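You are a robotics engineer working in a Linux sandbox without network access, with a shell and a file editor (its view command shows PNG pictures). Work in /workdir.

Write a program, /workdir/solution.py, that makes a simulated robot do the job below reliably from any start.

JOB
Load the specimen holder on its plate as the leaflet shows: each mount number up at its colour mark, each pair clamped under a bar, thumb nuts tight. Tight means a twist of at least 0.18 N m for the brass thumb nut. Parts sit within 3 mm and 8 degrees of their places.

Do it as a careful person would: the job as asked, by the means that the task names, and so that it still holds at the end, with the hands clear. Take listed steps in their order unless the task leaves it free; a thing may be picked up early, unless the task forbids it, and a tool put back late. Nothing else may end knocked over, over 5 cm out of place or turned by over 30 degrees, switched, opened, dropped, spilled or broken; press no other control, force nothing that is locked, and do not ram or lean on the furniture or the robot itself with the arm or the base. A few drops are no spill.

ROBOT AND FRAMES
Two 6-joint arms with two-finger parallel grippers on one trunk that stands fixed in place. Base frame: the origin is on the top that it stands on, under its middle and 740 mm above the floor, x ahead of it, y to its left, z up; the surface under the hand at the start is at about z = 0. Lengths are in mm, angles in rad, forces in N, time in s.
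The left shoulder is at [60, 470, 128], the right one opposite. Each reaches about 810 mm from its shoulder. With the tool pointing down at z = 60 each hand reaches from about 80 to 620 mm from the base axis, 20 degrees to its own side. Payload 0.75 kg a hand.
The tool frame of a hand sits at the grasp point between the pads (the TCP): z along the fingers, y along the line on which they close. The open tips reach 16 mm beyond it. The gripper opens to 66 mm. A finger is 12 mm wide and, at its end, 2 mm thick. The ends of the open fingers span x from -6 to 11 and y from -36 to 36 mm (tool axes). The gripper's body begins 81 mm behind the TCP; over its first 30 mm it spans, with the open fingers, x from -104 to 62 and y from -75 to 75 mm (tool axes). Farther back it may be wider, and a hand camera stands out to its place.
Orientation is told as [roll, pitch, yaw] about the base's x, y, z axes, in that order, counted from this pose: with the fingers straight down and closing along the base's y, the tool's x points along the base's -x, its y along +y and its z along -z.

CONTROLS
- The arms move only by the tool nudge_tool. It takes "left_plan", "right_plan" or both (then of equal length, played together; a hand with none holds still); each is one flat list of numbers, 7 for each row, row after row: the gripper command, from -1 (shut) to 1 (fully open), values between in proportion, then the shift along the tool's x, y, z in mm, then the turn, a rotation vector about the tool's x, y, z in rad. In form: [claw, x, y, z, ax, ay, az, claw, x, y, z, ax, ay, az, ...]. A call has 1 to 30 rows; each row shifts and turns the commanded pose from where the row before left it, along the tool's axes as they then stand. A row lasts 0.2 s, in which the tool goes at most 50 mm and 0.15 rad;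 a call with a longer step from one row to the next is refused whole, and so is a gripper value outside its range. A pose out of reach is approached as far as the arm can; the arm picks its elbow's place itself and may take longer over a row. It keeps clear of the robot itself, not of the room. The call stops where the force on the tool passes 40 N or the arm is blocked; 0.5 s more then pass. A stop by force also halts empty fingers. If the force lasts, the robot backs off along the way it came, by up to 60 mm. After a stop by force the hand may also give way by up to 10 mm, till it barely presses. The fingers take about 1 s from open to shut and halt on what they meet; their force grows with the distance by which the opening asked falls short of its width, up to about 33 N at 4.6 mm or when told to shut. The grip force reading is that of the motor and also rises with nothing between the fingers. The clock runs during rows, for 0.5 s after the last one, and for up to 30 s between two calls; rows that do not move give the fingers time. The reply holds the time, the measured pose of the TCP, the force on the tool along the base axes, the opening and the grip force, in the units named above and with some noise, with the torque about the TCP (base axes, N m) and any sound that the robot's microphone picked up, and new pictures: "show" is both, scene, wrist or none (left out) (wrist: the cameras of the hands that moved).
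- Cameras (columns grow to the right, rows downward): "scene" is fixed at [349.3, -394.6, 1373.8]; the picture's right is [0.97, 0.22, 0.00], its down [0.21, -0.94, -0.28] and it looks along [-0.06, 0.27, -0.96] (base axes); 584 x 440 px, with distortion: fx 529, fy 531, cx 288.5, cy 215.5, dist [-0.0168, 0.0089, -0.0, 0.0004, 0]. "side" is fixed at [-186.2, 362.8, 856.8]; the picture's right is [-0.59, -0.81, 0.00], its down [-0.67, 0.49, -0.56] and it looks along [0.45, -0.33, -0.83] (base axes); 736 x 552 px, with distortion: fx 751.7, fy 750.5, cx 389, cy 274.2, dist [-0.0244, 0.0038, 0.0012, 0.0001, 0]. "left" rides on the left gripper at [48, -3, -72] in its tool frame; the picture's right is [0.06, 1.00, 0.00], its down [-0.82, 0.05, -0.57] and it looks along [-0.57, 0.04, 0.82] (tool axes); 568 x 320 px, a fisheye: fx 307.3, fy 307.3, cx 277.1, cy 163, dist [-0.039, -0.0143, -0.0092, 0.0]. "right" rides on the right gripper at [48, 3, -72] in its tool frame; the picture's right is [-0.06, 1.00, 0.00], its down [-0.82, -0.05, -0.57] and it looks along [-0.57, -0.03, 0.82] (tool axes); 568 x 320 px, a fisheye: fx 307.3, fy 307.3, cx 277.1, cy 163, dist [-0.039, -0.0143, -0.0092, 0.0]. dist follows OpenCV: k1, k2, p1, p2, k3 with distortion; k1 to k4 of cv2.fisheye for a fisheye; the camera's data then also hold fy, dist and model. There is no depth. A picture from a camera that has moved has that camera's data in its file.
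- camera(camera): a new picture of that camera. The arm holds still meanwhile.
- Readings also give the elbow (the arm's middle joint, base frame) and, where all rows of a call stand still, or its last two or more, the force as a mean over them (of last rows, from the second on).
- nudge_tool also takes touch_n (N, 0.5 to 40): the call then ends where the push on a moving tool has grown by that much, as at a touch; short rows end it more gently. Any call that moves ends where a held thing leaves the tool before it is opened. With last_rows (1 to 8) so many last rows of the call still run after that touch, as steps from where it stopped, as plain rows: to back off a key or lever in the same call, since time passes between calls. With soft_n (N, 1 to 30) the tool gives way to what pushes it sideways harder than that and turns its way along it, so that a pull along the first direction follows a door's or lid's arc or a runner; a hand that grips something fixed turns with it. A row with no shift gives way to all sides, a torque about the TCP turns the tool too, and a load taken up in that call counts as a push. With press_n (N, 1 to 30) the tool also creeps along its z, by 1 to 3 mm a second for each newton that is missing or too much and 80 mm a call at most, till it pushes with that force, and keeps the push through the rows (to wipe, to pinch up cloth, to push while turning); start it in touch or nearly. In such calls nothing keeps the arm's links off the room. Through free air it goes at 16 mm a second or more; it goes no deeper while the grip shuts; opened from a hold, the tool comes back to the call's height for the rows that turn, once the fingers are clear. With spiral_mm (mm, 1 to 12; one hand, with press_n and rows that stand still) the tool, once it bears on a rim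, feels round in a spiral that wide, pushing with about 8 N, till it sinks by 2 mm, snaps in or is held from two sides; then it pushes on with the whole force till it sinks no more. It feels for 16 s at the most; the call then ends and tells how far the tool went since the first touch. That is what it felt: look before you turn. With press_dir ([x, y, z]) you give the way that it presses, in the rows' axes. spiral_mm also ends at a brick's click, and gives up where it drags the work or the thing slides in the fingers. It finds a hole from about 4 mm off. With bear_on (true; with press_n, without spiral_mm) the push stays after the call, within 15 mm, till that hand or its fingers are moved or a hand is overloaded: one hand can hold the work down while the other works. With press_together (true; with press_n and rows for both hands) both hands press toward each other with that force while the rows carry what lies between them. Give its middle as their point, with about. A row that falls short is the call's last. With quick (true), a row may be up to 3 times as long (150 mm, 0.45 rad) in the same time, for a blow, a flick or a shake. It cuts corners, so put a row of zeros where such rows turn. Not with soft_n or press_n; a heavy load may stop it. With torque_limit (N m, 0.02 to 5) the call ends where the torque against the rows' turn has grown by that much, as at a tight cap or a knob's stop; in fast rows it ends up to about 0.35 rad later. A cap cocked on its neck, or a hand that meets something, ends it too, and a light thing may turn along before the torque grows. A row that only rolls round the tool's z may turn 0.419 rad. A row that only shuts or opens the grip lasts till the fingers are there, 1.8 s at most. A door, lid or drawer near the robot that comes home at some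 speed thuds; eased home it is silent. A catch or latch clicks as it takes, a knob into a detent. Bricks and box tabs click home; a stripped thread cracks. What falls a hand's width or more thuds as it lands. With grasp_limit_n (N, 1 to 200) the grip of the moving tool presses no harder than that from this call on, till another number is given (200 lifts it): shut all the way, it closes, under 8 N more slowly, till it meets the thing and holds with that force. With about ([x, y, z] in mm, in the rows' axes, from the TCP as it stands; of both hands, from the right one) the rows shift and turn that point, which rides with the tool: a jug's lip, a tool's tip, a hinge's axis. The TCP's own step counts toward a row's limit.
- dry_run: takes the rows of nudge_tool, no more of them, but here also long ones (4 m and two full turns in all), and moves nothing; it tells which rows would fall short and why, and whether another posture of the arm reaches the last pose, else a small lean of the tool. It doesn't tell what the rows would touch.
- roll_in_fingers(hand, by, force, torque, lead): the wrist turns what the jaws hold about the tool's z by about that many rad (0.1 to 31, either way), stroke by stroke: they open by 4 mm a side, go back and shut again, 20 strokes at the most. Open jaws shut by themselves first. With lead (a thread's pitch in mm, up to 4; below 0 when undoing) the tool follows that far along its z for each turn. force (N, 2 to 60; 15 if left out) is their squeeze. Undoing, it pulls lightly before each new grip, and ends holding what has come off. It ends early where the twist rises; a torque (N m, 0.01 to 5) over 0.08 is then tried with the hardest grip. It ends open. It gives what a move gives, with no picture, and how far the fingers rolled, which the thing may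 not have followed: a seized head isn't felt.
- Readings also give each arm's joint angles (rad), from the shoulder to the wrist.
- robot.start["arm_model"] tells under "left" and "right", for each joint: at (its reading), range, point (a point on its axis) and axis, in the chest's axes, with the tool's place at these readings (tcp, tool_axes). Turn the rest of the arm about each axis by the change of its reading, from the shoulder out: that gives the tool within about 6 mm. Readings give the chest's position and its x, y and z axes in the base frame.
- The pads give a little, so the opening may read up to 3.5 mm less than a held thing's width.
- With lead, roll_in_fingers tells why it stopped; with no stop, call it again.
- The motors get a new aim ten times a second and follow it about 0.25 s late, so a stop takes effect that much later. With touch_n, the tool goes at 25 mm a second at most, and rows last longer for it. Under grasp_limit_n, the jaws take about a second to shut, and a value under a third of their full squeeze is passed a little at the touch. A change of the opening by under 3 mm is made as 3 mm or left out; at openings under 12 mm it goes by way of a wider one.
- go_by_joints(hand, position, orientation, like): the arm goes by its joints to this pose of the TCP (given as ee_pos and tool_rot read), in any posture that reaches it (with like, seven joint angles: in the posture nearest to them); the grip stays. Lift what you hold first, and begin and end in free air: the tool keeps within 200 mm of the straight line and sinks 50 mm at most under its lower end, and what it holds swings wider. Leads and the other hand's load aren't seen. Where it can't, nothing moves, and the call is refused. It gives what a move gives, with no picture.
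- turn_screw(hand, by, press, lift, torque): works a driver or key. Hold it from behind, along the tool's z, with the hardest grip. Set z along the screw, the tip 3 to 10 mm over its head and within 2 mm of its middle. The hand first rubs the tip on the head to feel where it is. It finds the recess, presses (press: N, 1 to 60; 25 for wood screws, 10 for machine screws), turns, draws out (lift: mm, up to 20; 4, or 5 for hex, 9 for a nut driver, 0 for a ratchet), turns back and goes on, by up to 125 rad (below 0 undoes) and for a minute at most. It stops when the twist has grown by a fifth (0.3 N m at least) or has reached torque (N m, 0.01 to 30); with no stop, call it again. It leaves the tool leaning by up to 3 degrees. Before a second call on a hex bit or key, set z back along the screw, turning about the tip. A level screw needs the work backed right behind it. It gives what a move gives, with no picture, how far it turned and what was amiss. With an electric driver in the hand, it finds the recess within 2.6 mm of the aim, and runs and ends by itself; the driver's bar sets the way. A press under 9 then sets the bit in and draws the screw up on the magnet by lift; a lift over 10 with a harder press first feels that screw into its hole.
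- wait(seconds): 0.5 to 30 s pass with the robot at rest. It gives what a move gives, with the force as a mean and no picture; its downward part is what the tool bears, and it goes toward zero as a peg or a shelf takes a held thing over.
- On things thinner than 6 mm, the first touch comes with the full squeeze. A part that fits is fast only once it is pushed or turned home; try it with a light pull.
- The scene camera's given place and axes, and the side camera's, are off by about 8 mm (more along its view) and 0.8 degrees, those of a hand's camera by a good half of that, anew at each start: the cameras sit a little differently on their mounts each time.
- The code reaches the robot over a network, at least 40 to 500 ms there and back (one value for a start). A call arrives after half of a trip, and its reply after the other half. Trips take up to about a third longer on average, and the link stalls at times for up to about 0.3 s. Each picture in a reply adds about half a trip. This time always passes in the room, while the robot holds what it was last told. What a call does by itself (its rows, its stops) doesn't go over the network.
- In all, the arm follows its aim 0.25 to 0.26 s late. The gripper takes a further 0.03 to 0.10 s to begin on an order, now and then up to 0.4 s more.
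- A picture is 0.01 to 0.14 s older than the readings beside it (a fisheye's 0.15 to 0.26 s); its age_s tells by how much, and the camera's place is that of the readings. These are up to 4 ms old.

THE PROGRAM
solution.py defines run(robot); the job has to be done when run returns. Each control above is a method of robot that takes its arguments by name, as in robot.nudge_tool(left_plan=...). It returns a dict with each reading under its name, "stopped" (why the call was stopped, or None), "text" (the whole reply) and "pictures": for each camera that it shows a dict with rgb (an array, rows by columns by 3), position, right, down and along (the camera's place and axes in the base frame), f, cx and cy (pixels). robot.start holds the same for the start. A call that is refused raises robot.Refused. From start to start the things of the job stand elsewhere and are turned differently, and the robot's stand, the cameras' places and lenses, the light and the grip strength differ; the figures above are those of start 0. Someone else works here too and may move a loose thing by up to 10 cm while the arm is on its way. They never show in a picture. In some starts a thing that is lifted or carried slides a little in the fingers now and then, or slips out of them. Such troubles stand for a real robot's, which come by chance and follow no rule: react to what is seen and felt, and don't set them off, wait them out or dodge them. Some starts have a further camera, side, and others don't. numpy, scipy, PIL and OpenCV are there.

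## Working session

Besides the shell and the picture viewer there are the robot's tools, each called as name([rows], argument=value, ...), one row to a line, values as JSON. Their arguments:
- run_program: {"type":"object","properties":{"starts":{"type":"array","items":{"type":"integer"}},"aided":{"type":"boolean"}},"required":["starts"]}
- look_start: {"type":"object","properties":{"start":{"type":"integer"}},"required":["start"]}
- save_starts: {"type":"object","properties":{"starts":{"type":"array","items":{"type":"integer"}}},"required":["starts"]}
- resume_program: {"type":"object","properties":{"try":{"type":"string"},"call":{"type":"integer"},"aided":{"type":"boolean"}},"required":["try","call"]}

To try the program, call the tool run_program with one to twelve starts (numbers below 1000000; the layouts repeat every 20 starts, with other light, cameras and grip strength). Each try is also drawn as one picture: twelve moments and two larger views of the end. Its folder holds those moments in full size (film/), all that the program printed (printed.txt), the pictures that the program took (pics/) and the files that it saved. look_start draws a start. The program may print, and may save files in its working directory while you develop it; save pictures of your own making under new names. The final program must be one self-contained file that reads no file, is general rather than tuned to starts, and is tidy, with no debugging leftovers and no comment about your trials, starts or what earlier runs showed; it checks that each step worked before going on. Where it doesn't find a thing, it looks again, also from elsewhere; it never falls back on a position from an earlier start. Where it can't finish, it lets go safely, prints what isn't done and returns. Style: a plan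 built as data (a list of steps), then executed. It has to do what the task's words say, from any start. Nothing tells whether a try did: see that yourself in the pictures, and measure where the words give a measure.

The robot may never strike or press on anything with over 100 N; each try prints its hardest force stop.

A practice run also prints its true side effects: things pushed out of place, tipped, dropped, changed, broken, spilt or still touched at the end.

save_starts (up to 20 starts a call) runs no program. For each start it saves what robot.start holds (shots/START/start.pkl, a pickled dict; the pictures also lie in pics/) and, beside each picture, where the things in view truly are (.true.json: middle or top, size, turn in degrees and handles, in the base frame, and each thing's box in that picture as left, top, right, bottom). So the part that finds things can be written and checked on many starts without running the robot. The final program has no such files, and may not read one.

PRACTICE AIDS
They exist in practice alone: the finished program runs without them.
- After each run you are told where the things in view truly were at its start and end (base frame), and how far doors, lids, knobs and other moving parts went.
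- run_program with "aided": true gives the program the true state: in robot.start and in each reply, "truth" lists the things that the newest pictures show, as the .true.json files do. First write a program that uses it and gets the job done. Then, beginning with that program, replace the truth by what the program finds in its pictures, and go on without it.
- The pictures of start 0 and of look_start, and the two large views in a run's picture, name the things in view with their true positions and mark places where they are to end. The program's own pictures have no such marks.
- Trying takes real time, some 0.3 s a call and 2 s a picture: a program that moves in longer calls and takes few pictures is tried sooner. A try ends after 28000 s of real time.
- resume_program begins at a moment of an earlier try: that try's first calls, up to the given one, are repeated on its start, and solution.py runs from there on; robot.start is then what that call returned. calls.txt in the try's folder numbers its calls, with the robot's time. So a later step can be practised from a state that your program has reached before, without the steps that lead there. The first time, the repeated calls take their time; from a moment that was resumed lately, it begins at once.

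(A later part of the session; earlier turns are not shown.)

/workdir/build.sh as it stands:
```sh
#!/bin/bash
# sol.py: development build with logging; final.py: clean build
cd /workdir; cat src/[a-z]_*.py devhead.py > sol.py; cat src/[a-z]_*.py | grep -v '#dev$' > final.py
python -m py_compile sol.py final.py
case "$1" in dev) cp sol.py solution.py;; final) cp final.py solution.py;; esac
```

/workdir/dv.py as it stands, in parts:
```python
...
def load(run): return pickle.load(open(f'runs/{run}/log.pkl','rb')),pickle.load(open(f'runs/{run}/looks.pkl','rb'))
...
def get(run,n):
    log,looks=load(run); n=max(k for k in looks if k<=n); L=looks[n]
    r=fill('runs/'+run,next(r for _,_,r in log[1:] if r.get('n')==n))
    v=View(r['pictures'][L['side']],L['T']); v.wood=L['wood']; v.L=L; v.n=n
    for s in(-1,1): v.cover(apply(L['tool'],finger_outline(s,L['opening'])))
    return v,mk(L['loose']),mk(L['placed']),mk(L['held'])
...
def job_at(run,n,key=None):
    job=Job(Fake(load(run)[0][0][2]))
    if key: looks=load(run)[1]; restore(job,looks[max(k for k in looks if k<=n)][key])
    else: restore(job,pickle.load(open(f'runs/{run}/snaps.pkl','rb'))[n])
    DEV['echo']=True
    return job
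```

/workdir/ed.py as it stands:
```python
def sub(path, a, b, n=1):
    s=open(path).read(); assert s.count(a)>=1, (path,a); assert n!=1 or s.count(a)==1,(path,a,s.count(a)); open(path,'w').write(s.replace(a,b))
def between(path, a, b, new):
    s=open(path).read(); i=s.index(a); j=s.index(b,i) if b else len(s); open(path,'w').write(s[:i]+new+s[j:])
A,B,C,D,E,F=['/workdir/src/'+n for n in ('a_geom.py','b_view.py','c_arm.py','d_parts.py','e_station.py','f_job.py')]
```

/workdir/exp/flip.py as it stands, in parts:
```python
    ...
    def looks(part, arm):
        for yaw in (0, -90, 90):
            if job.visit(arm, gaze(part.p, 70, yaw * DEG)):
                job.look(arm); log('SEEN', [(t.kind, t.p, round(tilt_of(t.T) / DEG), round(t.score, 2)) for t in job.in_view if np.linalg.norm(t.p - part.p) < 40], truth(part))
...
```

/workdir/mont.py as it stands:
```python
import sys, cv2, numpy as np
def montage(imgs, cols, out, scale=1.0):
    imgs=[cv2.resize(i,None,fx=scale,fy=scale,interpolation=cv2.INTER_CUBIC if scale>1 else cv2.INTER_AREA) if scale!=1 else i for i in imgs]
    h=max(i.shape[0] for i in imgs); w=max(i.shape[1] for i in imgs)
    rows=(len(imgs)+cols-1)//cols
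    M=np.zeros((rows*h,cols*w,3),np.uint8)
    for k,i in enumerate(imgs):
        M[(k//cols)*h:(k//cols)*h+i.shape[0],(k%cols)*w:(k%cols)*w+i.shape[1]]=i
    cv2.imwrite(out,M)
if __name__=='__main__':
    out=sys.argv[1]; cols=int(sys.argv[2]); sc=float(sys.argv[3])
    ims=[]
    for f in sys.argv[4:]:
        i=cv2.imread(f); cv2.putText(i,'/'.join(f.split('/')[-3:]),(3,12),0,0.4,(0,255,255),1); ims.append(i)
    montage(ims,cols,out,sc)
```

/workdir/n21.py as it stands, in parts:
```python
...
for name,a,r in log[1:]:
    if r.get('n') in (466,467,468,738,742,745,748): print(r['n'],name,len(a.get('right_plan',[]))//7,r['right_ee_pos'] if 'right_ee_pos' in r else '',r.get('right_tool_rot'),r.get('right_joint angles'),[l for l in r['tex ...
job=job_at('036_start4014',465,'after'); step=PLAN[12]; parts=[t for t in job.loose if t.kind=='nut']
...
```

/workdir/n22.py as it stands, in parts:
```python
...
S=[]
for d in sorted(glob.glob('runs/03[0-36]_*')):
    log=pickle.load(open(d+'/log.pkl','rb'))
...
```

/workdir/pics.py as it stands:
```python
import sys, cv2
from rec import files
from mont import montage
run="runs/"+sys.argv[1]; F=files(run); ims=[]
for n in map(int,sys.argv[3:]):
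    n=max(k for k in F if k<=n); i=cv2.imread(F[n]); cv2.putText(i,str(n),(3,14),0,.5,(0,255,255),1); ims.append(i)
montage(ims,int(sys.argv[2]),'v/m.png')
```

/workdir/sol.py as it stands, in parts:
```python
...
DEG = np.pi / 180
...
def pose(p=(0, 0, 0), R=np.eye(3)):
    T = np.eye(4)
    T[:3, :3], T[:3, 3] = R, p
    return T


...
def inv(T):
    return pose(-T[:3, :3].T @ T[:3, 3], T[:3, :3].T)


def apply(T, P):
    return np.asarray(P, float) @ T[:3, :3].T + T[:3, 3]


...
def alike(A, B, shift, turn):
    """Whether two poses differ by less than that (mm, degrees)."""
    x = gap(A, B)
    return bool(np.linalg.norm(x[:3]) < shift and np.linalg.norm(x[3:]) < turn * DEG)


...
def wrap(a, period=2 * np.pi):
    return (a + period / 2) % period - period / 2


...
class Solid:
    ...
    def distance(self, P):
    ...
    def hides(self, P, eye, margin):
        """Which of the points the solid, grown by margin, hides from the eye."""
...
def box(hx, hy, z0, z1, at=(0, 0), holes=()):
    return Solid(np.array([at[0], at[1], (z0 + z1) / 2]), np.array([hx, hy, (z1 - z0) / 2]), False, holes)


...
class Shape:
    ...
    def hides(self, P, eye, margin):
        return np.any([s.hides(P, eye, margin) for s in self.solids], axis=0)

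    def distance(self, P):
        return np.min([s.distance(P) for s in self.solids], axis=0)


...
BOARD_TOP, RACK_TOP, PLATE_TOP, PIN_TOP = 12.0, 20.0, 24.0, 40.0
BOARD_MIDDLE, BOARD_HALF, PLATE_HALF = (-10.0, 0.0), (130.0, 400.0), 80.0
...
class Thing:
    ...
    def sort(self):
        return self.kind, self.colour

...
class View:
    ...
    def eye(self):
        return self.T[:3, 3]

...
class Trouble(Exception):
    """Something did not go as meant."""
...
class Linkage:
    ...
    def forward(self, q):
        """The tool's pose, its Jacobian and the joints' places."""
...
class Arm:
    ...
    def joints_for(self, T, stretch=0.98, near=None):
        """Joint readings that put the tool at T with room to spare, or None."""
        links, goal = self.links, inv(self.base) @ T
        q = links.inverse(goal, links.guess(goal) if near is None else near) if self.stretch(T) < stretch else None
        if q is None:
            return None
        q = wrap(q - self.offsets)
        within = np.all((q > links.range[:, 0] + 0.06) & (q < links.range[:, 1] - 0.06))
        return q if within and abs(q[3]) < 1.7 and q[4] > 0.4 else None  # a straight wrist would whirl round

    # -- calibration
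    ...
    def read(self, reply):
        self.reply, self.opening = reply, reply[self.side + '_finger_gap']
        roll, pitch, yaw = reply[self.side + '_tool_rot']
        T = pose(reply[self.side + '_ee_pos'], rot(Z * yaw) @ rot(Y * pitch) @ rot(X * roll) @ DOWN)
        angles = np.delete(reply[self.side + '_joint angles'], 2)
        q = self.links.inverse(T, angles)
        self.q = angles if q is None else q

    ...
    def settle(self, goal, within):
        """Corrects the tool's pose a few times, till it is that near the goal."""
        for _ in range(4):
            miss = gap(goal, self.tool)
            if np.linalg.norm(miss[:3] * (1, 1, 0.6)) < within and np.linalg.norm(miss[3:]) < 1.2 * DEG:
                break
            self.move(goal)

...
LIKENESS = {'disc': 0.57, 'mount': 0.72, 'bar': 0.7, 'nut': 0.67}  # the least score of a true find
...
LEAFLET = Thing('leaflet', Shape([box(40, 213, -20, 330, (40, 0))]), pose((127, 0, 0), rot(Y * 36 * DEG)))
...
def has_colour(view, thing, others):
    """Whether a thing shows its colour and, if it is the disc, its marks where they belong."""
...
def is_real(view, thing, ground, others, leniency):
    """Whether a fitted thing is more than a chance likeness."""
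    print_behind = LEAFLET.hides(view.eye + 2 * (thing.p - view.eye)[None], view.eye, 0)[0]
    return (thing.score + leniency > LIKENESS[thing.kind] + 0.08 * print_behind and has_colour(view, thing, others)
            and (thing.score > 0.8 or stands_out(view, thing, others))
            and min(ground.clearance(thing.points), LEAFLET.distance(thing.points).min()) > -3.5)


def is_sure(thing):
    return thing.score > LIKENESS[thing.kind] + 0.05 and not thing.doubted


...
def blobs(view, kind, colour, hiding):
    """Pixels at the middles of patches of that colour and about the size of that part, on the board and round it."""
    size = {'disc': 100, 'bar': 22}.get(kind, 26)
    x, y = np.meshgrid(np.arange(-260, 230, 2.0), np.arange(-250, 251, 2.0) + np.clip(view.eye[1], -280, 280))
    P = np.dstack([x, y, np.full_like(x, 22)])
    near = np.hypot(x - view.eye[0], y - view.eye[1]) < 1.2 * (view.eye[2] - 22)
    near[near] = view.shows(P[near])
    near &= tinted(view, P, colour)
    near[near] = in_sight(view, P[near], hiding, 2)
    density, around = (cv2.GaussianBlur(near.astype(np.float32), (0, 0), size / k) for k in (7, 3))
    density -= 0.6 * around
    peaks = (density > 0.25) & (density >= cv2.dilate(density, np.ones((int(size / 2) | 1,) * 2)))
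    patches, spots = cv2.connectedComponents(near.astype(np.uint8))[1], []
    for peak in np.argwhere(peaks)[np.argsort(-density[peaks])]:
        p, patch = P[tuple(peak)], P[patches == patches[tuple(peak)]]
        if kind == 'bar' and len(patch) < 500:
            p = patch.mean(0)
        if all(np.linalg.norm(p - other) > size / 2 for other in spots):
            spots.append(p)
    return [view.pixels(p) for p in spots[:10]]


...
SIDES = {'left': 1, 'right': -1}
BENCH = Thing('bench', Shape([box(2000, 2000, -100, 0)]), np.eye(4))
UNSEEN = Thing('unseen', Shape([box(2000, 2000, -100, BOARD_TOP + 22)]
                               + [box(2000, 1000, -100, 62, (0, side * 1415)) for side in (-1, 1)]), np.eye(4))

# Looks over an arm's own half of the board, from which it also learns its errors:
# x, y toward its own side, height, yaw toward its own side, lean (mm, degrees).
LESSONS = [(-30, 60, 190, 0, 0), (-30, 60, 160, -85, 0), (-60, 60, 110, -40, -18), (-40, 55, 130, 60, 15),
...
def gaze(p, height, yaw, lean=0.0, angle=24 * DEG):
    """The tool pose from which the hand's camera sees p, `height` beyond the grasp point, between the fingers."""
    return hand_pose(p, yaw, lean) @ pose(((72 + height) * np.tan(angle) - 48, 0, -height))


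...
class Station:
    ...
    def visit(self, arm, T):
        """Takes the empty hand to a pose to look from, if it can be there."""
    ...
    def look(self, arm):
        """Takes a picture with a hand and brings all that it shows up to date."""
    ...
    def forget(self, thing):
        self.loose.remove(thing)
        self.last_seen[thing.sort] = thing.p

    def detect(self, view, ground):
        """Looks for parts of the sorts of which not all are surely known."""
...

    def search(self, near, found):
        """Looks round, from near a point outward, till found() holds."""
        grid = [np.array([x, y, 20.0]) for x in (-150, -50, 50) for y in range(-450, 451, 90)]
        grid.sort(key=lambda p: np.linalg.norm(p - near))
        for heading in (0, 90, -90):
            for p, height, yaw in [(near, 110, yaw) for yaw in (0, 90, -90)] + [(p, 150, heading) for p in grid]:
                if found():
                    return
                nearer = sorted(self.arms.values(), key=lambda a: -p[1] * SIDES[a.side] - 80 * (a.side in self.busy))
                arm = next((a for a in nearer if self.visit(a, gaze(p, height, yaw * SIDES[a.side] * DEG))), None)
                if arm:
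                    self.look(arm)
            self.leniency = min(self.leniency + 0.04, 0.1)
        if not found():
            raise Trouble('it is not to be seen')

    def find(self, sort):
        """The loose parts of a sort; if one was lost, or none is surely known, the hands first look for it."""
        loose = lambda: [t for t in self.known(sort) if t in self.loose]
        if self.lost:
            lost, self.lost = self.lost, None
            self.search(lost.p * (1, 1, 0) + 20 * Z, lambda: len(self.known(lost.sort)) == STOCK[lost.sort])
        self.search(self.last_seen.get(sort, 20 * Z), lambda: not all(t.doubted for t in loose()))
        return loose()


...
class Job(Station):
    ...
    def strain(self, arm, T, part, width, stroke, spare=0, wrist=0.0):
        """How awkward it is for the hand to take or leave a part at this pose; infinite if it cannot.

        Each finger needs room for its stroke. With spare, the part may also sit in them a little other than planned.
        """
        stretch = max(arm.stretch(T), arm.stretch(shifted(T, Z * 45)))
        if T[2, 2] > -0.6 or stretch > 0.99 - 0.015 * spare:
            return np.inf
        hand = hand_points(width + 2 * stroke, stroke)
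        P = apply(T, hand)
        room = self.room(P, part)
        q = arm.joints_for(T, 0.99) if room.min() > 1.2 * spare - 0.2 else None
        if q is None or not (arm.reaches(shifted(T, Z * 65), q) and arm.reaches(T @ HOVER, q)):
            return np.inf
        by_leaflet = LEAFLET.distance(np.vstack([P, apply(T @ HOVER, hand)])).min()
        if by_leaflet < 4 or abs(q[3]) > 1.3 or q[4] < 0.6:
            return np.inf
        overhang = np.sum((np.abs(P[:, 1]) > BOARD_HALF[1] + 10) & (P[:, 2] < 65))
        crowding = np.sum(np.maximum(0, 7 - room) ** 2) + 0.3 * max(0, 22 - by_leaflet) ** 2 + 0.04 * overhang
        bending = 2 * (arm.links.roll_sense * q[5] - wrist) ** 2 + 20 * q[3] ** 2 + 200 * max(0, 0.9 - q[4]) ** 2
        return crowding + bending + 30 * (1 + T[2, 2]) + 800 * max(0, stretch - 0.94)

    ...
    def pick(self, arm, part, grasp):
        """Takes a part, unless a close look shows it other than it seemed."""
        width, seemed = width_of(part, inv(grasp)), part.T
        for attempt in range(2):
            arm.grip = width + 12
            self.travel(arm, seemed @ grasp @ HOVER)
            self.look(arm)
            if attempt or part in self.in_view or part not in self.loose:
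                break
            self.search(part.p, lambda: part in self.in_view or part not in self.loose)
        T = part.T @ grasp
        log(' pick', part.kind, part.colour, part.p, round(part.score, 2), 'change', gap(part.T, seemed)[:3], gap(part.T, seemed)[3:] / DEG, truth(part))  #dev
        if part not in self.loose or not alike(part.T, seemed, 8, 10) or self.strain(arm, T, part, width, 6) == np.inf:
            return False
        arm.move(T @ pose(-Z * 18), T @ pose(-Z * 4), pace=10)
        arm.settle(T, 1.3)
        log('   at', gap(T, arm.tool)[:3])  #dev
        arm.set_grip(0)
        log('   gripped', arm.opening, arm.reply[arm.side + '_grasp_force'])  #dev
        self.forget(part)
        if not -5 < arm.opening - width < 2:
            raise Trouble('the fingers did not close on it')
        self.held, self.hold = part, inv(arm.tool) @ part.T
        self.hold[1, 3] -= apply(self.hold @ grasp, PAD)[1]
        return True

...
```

```bash
cd /workdir && cat > e.py <<'E'
from ed import *
sub(C, '''        return q if within and abs(q[3]) < 1.7 and q[4] > 0.4 else None  # a straight wrist would whirl round
''', '''        folded, whirling = q[2] > 2.72, abs(q[3]) > 1.7 or q[4] < 0.4  # onto the arm's own foot; near a straight wrist
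        return q if within and not folded and not whirling else None
''')
sub(F, "if by_leaflet < 4 or abs(q[3]) > 1.3 or q[4] < 0.6:", "if by_leaflet < 4 or q[2] > 2.68 or abs(q[3]) > 1.3 or q[4] < 0.6:")
sub(D, "np.meshgrid(np.arange(-260, 230, 2.0), np.arange(-250, 251, 2.0) + np.clip(view.eye[1], -280, 280))",
       "np.meshgrid(*(np.arange(-250, 251, 2.0) + middle for middle in np.clip(view.eye[:2], (-80, -320), (80, 320))))")
sub(D, '''    print_behind = LEAFLET.hides(view.eye + 2 * (thing.p - view.eye)[None], view.eye, 0)[0]
    return (thing.score + leniency > LIKENESS[thing.kind] + 0.08 * print_behind and has_colour(view, thing, others)
''', '''    print_behind = LEAFLET.hides(view.eye + 2 * (thing.p - view.eye)[None], view.eye, 0)[0]
    leniency = min(leniency, 0.04) if abs(thing.p[1]) > BOARD_HALF[1] else leniency  # other things lie about there
    return (thing.score + leniency > LIKENESS[thing.kind] + 0.08 * print_behind and has_colour(view, thing, others)
''')
between(E, '''    def search(self, near, found):''', '''    def find(self''', '''    def look_at(self, p, height, yaw):
        """Looks at a point with the handier arm, if either can; the yaw counts toward that arm's own side."""
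        for arm in sorted(self.arms.values(), key=lambda arm: -p[1] * SIDES[arm.side] - 80 * (arm.side in self.busy)):
            if self.visit(arm, gaze(p, height, yaw * SIDES[arm.side] * DEG)):
                return self.look(arm)

    def search(self, near, found):
        """Looks round, from near a point outward, till found() holds. A doubtful find gets a second look."""
        grid = [np.array([x, y, 20.0]) for x in range(-250, 251, 100) for y in range(-540, 541, 90)]
        grid.sort(key=lambda p: np.linalg.norm(p - near))
        for heading in (0, 90, -90):
            for p, height, yaw in [(near, 110, yaw) for yaw in (0, 90, -90)] + [(p, 150, heading) for p in grid]:
                if found():
                    return
                known = list(self.loose)
                self.look_at(p, height, yaw)
                for thing in [t for t in self.loose if t not in known and not is_sure(t)]:
                    any(self.look_at(thing.p, 100, other) for other in (0, 90, -90) if other != yaw)
            self.leniency = min(self.leniency + 0.04, 0.1)
        if not found():
            raise Trouble('it is not to be seen')

''')
sub(E, '''        self.loose.remove(thing)
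        self.last_seen[thing.sort] = thing.p
''', '''        self.loose.remove(thing)
        if thing.score > LIKENESS[thing.kind] or thing.sort not in self.last_seen:
            self.last_seen[thing.sort] = thing.p
''')
E
python e.py && ./build.sh dev && grep -n "MARK" runs/036_start4014/out.txt | tail -12 | tr '\n' ' '; echo "036_start4014 502" > resume.txt
```

```text
292:[221 484] MARK 318:[240 526] MARK 329:[250 552] MARK 342:[261 579] MARK 368:[281 627] MARK 378:[291 654] MARK 393:[304 693] MARK 563:[470 1117] MARK 601:[502 1202] MARK 846:[740 1904] MARK 850:[744 1921] MARK 854:[747 1940] MARK 
```

resume_program(try="036_start4014", call=502, aided=true)

```text
start 4014: the program ran to its end; ended at 1527 s after 114 calls; force stops 1, the hardest at 49 N; side effects: none; picture: runs/037_start4014/film.png
truly, at the start (base frame, mm): six-place holder disc middle [320.0, 160.0, 41.0], turned -90.0 degrees; red bolt section mount middle [270.0, -175.0, 23.0], turned -90.0 degrees; red bolt section mount middle [455.0, -301.0, 11.0], turned 29.0 degrees; mount clamp bar middle [265.0, 300.0, 25.0], turned -90.0 degrees; green bolt section mount middle [390.0, -226.0, 23.0], turned 6.0 degrees; green bolt section mount middle [298.0, -295.0, 23.0], turned 176.0 degrees; mount clamp bar middle [320.0, 300.0, 25.0], turned -90.0 degrees; black bolt section mount middle [360.0, -175.0, 23.0], turned -90.0 degrees; black bolt section mount middle [288.0, -235.0, 23.0], turned 151.0 degrees; mount clamp bar middle [375.0, 300.0, 25.0], turned -90.0 degrees; brass thumb nut middle [293.0, -406.0, 20.0], turned 0.0 degrees; brass thumb nut middle [320.0, -365.0, 20.0], turned -90.0 degrees; brass thumb nut middle [451.0, -425.0, 10.0], turned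 93.0 degrees; loading plate middle [320.0, -35.0, 26.0], turned -90.0 degrees; specimen holder work board middle [310.0, -35.0, 10.0], turned -90.0 degrees; specimen holder leaflet middle [545.0, -35.0, 133.0], turned -90.0 degrees
truly, at the end (base frame, mm): six-place holder disc middle [320.0, -35.0, 45.0], turned -90.0 degrees; red bolt section mount middle [281.0, -12.0, 38.0], turned -43.0 degrees; red bolt section mount middle [281.0, -57.0, 38.0], turned -92.0 degrees; mount clamp bar middle [340.0, -69.0, 54.0], turned -149.0 degrees; green bolt section mount middle [359.0, -57.0, 38.0], turned -40.0 degrees; green bolt section mount middle [320.0, -80.0, 38.0], turned -168.0 degrees; mount clamp bar middle [340.0, -1.0, 54.0], turned -29.0 degrees; black bolt section mount middle [359.0, -13.0, 38.0], turned -135.0 degrees; black bolt section mount middle [320.0, 10.0, 38.0], turned -118.0 degrees; mount clamp bar middle [281.0, -35.0, 54.0], turned -90.0 degrees; brass thumb nut middle [340.0, -69.0, 72.0], turned -103.0 degrees; brass thumb nut middle [281.0, -35.0, 72.0], turned -165.0 degrees; brass thumb nut middle [340.0, -1.0, 72.0], turned -33.0 degrees; orange cloth middle [279.0, -532.0, 20.0], its own corners [[346.0, -506.0, 17.0], [329.0, -616.0, 22.0], [335.0, -569.0, 43.0], [241.0, -446.0, 1.0]], 22% lying open; loading plate middle [320.0, -35.0, 26.0], turned -90.0 degrees; specimen holder work board middle [310.0, -35.0, 10.0], turned -90.0 degrees
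nut onto the stud over the black pair: injected drop
  [551] nudge_tool stopped: stopped in row 3 (right hand): the force on the tool passed its limit at 49 N (the readings are from after the stop); the commanded pose is now the measured one []
nut onto the stud over the black pair: the right arm was stopped (stopped in row 3 (right hand): the force on the tool passed its limit at 49 N (the readings are from after the stop); the commanded pose is now the measured one)
nut onto the stud over the black pair: injected drop
```

```bash
cd /workdir && cat runs/037_start4014/out.txt | cut -c1-200 | sed 's/array//g; s/  */ /g' | grep -v "loose \|host " | awk '{n=substr($1,2)+0; if (n>=520 && n<=585) print}'
```

```text
[520 1264] crossed 100 50 [ 0.42 1.18 -2.3 ]
[521 1264] look right 27 1.0 [0.05 0.02 0.04] [-0. -0.02 0.01]
[522 1269] crossed 219 50 [-0.23 -1.41 0.09]
[523 1269] look right 138 0.97 [ 0.16 0.09 -0.26] [-0.02 0.01 -0.02]
[524 1273] crossed 92 50 [-0.1 -0.01 -1.33]
[525 1273] look right 132 0.96 [-0.17 0.11 -0.71] [-0.05 -0.09 -0.05]
[526 1277] crossed 135 50 [ 0. -0.66 -0.77]
[527 1277] look right 155 0.99 [-0.88 0.54 -0.87] [-0.16 -0.19 -0.09]
[528 1282] crossed 269 50 [-0.59 0.39 -1.24]
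[529 1282] look right 49 0.91 [-0.57 -0.98 3.63] [0.48 0.06 0.11]
[529 1282] found nut brass [ 248.53 -275.54 12.91] 90 0.73
[529 1282] choose right [ 248.53 -275.54 12.91] 90 hand 18 lean 80 [ 70. -300. 19.5]
[530 1292] crossed 200 74 [ 1.66 1.79 -1.98]
[531 1292] look right 0 0.0 [0. 0. 0.] [0. 0. 0.]
[531 1292] pick nut brass [ 248.32 -276.28 12.92] 0.79 change [-0.2 -0.74 0.01] [-0. -0. -1.3] ('true', ([ 248., -275., 13.]), 76.0, 90)
[533 1296] at [-0.11 0.06 -1.22]
[534 1297] gripped 24.5 33.4
[536 1306] DROP nut [ 242.59 -276.62 176.75]
[536 1306] TROUBLE injected drop None
[538 1310] STEP nut onto the stud over the black pair
[538 1310] MARK
[539 1312] crossed 98 50 [-1.7 0.23 3.27]
[540 1312] look right 0 0.0 [0. 0. 0.] [0. 0. 0.]
[541 1316] crossed 133 50 [ 0.63 -0.42 0.61]
[542 1316] look right 73 0.96 [-0.78 0.52 4.2 ] [0.34 0.06 0.04]
[542 1316] found nut brass [ 278.58 -267. 7.48] 0 0.79
[542 1316] choose right [ 278.58 -267. 7.48] 0 hand 20 lean 20 [ 70. -300. 19.5]
[544 1328] crossed 214 170 [ 0.53 1.11 -4.5 ]
[545 1328] look right 0 0.0 [0. 0. 0.] [0. 0. 0.]
[545 1328] found nut brass [ 283.35 -268.02 7.45] 180 0.73
[545 1328] pick nut brass [ 283.35 -268.02 7.45] 0.73 change [ 4.77 -1.02 -0.03] [179.99 -1.69 -0. ] ('true', ([ 248., -275., 13.]), 76.0, 90)
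[545 1328] choose right [ 283.35 -268.02 7.45] 180 hand 40 lean 140 [ 70. -260. 19.5]
[546 1337] crossed 17 80 [-1.33 -0.06 0.91]
[547 1337] look right 0 0.0 [0. 0. 0.] [0. 0. 0.]
[547 1337] found nut brass [ 282.51 -268.01 6.79] 175 0.73
[547 1337] pick nut brass [ 282.51 -268.01 6.79] 0.73 change [-0.85 0. -0.66] [-4.85 -2.44 -0.94] ('true', ([ 248., -275., 13.]), 76.0, 90)
[547 1337] choose right [ 282.51 -268.01 6.79] 175 hand 35 lean 140 [ 70. -260. 19.5]
[548 1346] crossed 15 80 [ 0.96 0.09 -0.54]
[549 1346] look right 9 1.0 [-0.25 0. 0.36] [0.03 0.09 0.02]
[549 1346] pick nut brass [ 282.49 -267.13 7.46] 0.7 change [-0.02 0.88 0.67] [ 4.88 2.38 -0.53] ('true', ([ 248., -275., 13.]), 76.0, 90)
[551 1350] TROUBLE the right arm was stopped (stopped in row 3 (right hand): the force on the tool passed its limit at 49 N (the readings are from after the stop); the commanded pose is now the measur
[553 1354] STEP nut onto the stud over the black pair
[553 1354] MARK
[553 1354] choose right [ 282.49 -267.13 7.46] 180 hand 40 lean 140 [ 70. -260. 19.5]
[554 1361] crossed 40 80 [-0.7 0.34 -0.27]
[555 1361] look right 0 0.0 [0. 0. 0.] [0. 0. 0.]
[555 1361] found nut brass [ 282.02 -267.74 7.48] 180 0.72
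[555 1361] pick nut brass [ 282.02 -267.74 7.48] 0.72 change [-0.47 -0.61 0.02] [-0. 0. 1.73] ('true', ([ 248., -275., 13.]), 76.0, 90)
[557 1366] at [-0.07 -0.07 0.84]
[558 1367] gripped 24.8 33.2
[560 1375] DROP nut [ 261.21 -269.1 91.24]
[560 1375] TROUBLE injected drop None
[562 1378] STEP nut onto the stud over the black pair
[562 1378] MARK
[563 1385] crossed 91 50 [-0.71 0.14 2.34]
[564 1385] look right 0 0.0 [0. 0. 0.] [0. 0. 0.]
[565 1388] crossed 134 50 [0.41 0.6 0.25]
[566 1388] look right 73 0.99 [-0.42 -0.18 0.32] [ 0.03 -0.06 0.11]
[566 1388] found nut brass [ 271.8 -269.68 7.5 ] 180 0.81
[566 1388] choose right [ 271.8 -269.68 7.5 ] 180 hand 40 lean 140 [ 70. -260. 19.5]
[568 1402] crossed 204 86 [-1.58 0.2 -2.65]
[569 1402] look right 0 0.0 [0. 0. 0.] [0. 0. 0.]
[569 1402] pick nut brass [ 271.95 -270.76 7.47] 0.73 change [ 0.15 -1.07 -0.02] [-0. -0. -0.52] ('true', ([ 272., -269., 8.]), 97.0, 180)
[571 1406] at [-1.03 0.11 -0.07]
[572 1407] gripped 24.5 32.8
[575 1425] crossed 199 98 [ 0.22 0.95 -0.22]
[576 1425] held [0.89, 0.85] [ 0.35 0.21 -0.19] [0.12 0.33 0.24] at [ 1.2 0.2 11.12]
[576 1425] look right 35 1.0 [-0.5 -0. -0. ] [0.1 0.05 0.04]
[577 1428] lower 8 [ 0.1 -0.36 8.47] [0.04 0.02 0.22] [0.9, 0.6, 0.4]
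[578 1429] lower 3 [-0.22 -0.28 3.17] [ 0.06 -0.01 0.07] [1.7, 0.1, 0.7]
[579 1430] lower -1.5 [-0.06 0.05 0.49] [ 0.23 0.15 -0.07] [-0.6, -2.0, 4.5]
[579 1430] set down [ 69.94 -259.95 25.36] 90 ('true', ([ 69., -259., 25.]), 31.0, 90)
[582 1434] look right 81 0.86 [-1.29 0.11 1.29] [ 0.03 -0.29 -0.1 ]
[582 1434] choose right [ 62.58 -264.14 25.67] 90 hand 50 lean 40 [ 70. -300. 19.5]
[585 1454] crossed 75 122 [ 1.16 -2.66 -1.41]
```

```bash
cd /workdir && cat > n23.py <<'E'
from dv import *
log=load('037_start4014')[0]
for name,a,r in log[1:]:
    if r.get('n') in (548,550,551,552,553,556,557,558): 
        P=np.array(a.get('right_plan',[0]*7)).reshape(-1,7)
        print(r['n'],len(P),P[:,1:4].sum(0),r['right_ee_pos'],r['right_ft_force'],r['right_torque'],r.get('right_joint angles'),r['right_finger_gap'])
E
python n23.py; python pics.py 037_start4014 2 549 555
```

```text
548 20 [ 8.2 12.9  4.3] [607.2, -322.1, 51.1] [1.7, -0.6, 0.8] [-0.04, 0.09, 0.07] [0.061, 0.927, 0.0, 0.801, 0.609, 1.527, 1.389] 38.2
550 7 [-12.7   1.   27.3] [614.5, -317.3, 52.0] [-5.4, -1.2, 29.4] [-4.11, -1.12, -1.39] [0.045, 0.946, 0.0, 0.792, 0.696, 1.508, 1.401] 38.2
551 3 [-10.4  -5.2  20.1] [615.4, -317.2, 52.1] [0.0, 0.4, 5.4] [-0.68, -0.14, -0.09] [0.045, 0.942, 0.0, 0.798, 0.696, 1.499, 1.401] 38.2
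552 2 [0. 0. 0.] [615.6, -317.1, 51.9] [6.0, 0.5, 3.8] [-0.58, -0.09, -0.09] [0.045, 0.941, 0.0, 0.801, 0.695, 1.496, 1.401] 47.2
553 7 [  5.8   1.7 -41.7] [616.9, -337.9, 73.6] [1.1, 0.3, -2.5] [-0.01, -0.05, -0.02] [0.009, 0.934, 0.0, 0.744, 0.693, 1.573, 1.419] 47.2
556 7 [-5.9  4.9 25.7] [596.3, -311.5, 20.2] [-2.3, -0.5, 0.8] [0.0, 0.02, 0.06] [0.098, 0.625, 0.0, 1.525, 0.885, 0.754, 1.667] 38.2
557 2 [0.  0.7 3.8] [598.5, -309.9, 16.6] [-2.8, 0.1, 1.6] [0.01, 0.01, 0.08] [0.101, 0.635, 0.0, 1.517, 0.885, 0.749, 1.665] 38.2
558 2 [0. 0. 0.] [600.5, -310.3, 17.1] [-0.2, -0.8, 0.7] [-0.01, 0.08, 0.11] [0.101, 0.637, 0.0, 1.517, 0.888, 0.737, 1.665] 24.8
```

View /workdir/v/m.png

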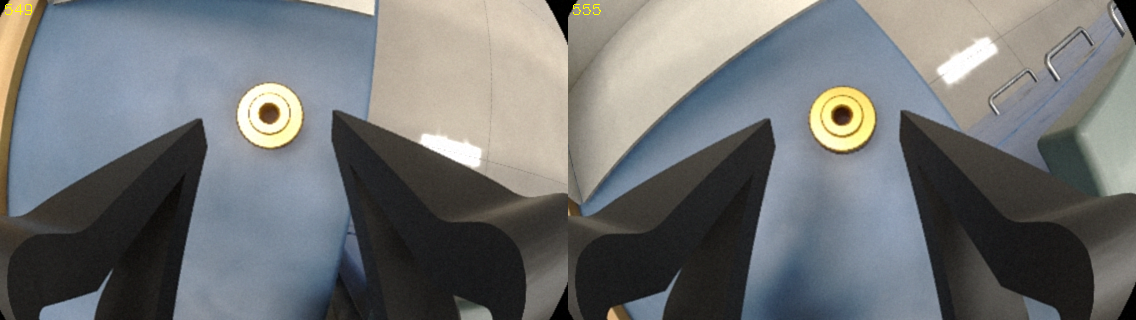

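```bash
cd /workdir && cat > n24.py <<'E'
from dv import *
job=job_at('037_start4014',549,'after'); arm=job.arms['right']
r=[r for _,_,r in load('037_start4014')[0][1:] if r.get('n')==550][0]; arm.read(r); T=arm.tool
print(T, arm.links.forward(arm.q)[2]@np.eye(3)+arm.base[:3,3], apply(inv(arm.links.tool),arm.links.points))
for z in (-81,-105,-130,-160,-190,-220):
    P=np.array(list(itertools.product(np.linspace(-104,62,14),np.linspace(-75,75,11),[z]))); d=LEAFLET.distance(apply(T,P)); print(z,d.min(),P[d.argmin()],apply(T,P[d.argmin()]), LEAFLET.distance(apply(T,[[0,0,z]])))
E
python n24.py; python - <<'E'
from PIL import Image
import glob
f=sorted(glob.glob('/workdir/runs/037_start4014/film/*')); print(f)
E
```

```text
[[  -0.15    0.99   -0.09  294.18]
 [   0.76    0.17    0.63 -282.22]
 [   0.63    0.03   -0.77   49.46]
 [   0.      0.      0.      1.  ]] [[-264.9  -434.75   79.81]
 [-264.9  -434.75  127.81]
 [  13.18 -422.28  254.63]
 [ 210.19 -413.51  221.34]
 [ 308.69 -409.1   204.76]
 [ 298.76 -342.49  124.57]] [[ 286.71 -400.5   150.56]
 [ 287.25 -401.2   102.57]
 [ 169.42 -236.49 -126.68]
 [  56.39  -78.84 -175.35]
 [  -0.07   -0.01 -199.73]
 [  -0.04    0.02  -95.02]]
-81 63.78913895145625 [ 62.  60. -81.] [ 351.29 -275.73  152.91] [120.04]
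-105 76.54980484430477 [  62.   75. -105.] [ 368.19 -288.24  171.86] [135.1]
-130 91.03829931662128 [  62.   75. -130.] [ 370.39 -303.93  191.2 ] [150.79]
-160 109.75027343941514 [  62.   75. -160.] [ 373.04 -322.75  214.41] [169.61]
-190 128.84983893221025 [  62.   75. -190.] [ 375.69 -341.57  237.62] [188.44]
-220 150.1764469552451 [  62.   75. -220.] [ 378.34 -360.4   260.83] [207.26]
['/workdir/runs/037_start4014/film/00_0s.png', '/workdir/runs/037_start4014/film/01_51s.png', '/workdir/runs/037_start4014/film/02_95s.png', '/workdir/runs/037_start4014/film/03_171s.png', '/workdir/runs/037_start4014/film/04_249s.png', '/workdir/runs/037_start4014/film/05_350s.png', '/workdir/runs/037_start4014/film/06_499s.png', '/workdir/runs/037_start4014/film/07_693s.png', '/workdir/runs/037_start4014/film/08_916s.png', '/workdir/runs/037_start4014/film/09_1135s.png', '/workdir/runs/037_start4014/film/10_1337s.png', '/workdir/runs/037_start4014/film/11_1527s.png']
```

```bash
cd /workdir && cat > e.py <<'E'
from ed import *
between(E, "UNSEEN = Thing(", "\n# Looks over", '''# Room that the hands keep out of when they can: round the board for strange things, and on it for parts not yet seen.
AROUND = Shape([box(2000, 1000, -100, 62, (0, y)) for y in (-1415, 1415)] + [box(1000, 2000, -100, 62, (1290, 0))])
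UNSEEN = Shape(AROUND.solids + [box(2000, 2000, -100, BOARD_TOP + 22)])
''')
sub(F, '''        overhang = np.sum((np.abs(P[:, 1]) > BOARD_HALF[1] + 10) & (P[:, 2] < 65))
        crowding = np.sum(np.maximum(0, 7 - room) ** 2) + 0.3 * max(0, 22 - by_leaflet) ** 2 + 0.04 * overhang
''', '''        overhang = 0.04 * (AROUND.distance(P) < 4) @ np.maximum(1, -hand[:, 2])
        crowding = np.sum(np.maximum(0, 7 - room) ** 2) + 0.3 * max(0, 22 - by_leaflet) ** 2 + overhang
''')
sub(F, '''        arm.settle(T, 1.3)
        log('   at', gap''', '''        if not alike(arm.tool, T @ pose(-Z * 4), 10, 4):
            raise Trouble('something is in the way of the hand')
        arm.settle(T, 1.3)
        log('   at', gap''')
E
python e.py && ./build.sh dev && cat > n25.py <<'E'
from dv import *
# how far off the hand is after the approach of a pick
S=[]
for d in sorted(glob.glob('runs/03[0-36]_*')):
    run=d[5:]; log,looks=load(run); byn={r.get('n'):(a,r) for _,a,r in log[1:]}
    for l in open(d+'/out.txt'):
        if '] pick' in l.replace('  ',' '):
            n=int(l[1:].split()[0]); side=looks[n]['side']
            if n+1 in byn and side+'_plan' in byn[n+1][0]:
                P=np.array(byn[n+1][0][side+'_plan']).reshape(-1,7); 
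                if len(P)>10 or P[:,3].sum()<15: continue
                k=next((k for k in range(n+2,n+8) if k in byn and side+'_plan' in byn[k][0] and byn[k][0][side+'_plan'][0]==-1),None)
                if k: S.append((np.linalg.norm(np.subtract(byn[n+1][1][side+'_ee_pos'],byn[k-1][1][side+'_ee_pos'])),np.abs(wrap(np.subtract(byn[n+1][1][side+'_tool_rot'],byn[k-1][1][side+'_tool_rot']))).max()/DEG,run,n))
    load.cache_clear()
S.sort(reverse=True); print(len(S),S[:5],max(s[1] for s in S))
E
python n25.py
```

```text
605 [(8.41546195998769, 0.458366236104659, '031_start1002', 202), (7.7427385336197405, 0.7448451336700644, '030_start21', 187), (6.815423684555498, 0.2291831180523295, '032_start2017', 276), (6.703730304837741, 0.3437746770784815, '036_start4003', 346), (6.479197481170036, 0.2864788975654055, '036_start4003', 97)] 1.2032113697747235
```

```bash
cd /workdir && sed -i 's/@ np.maximum(1, -hand\[:, 2\])/@ np.maximum(1, -30 - hand[:, 2])/' src/f_job.py && ./build.sh dev
```

```text
(no output)
```

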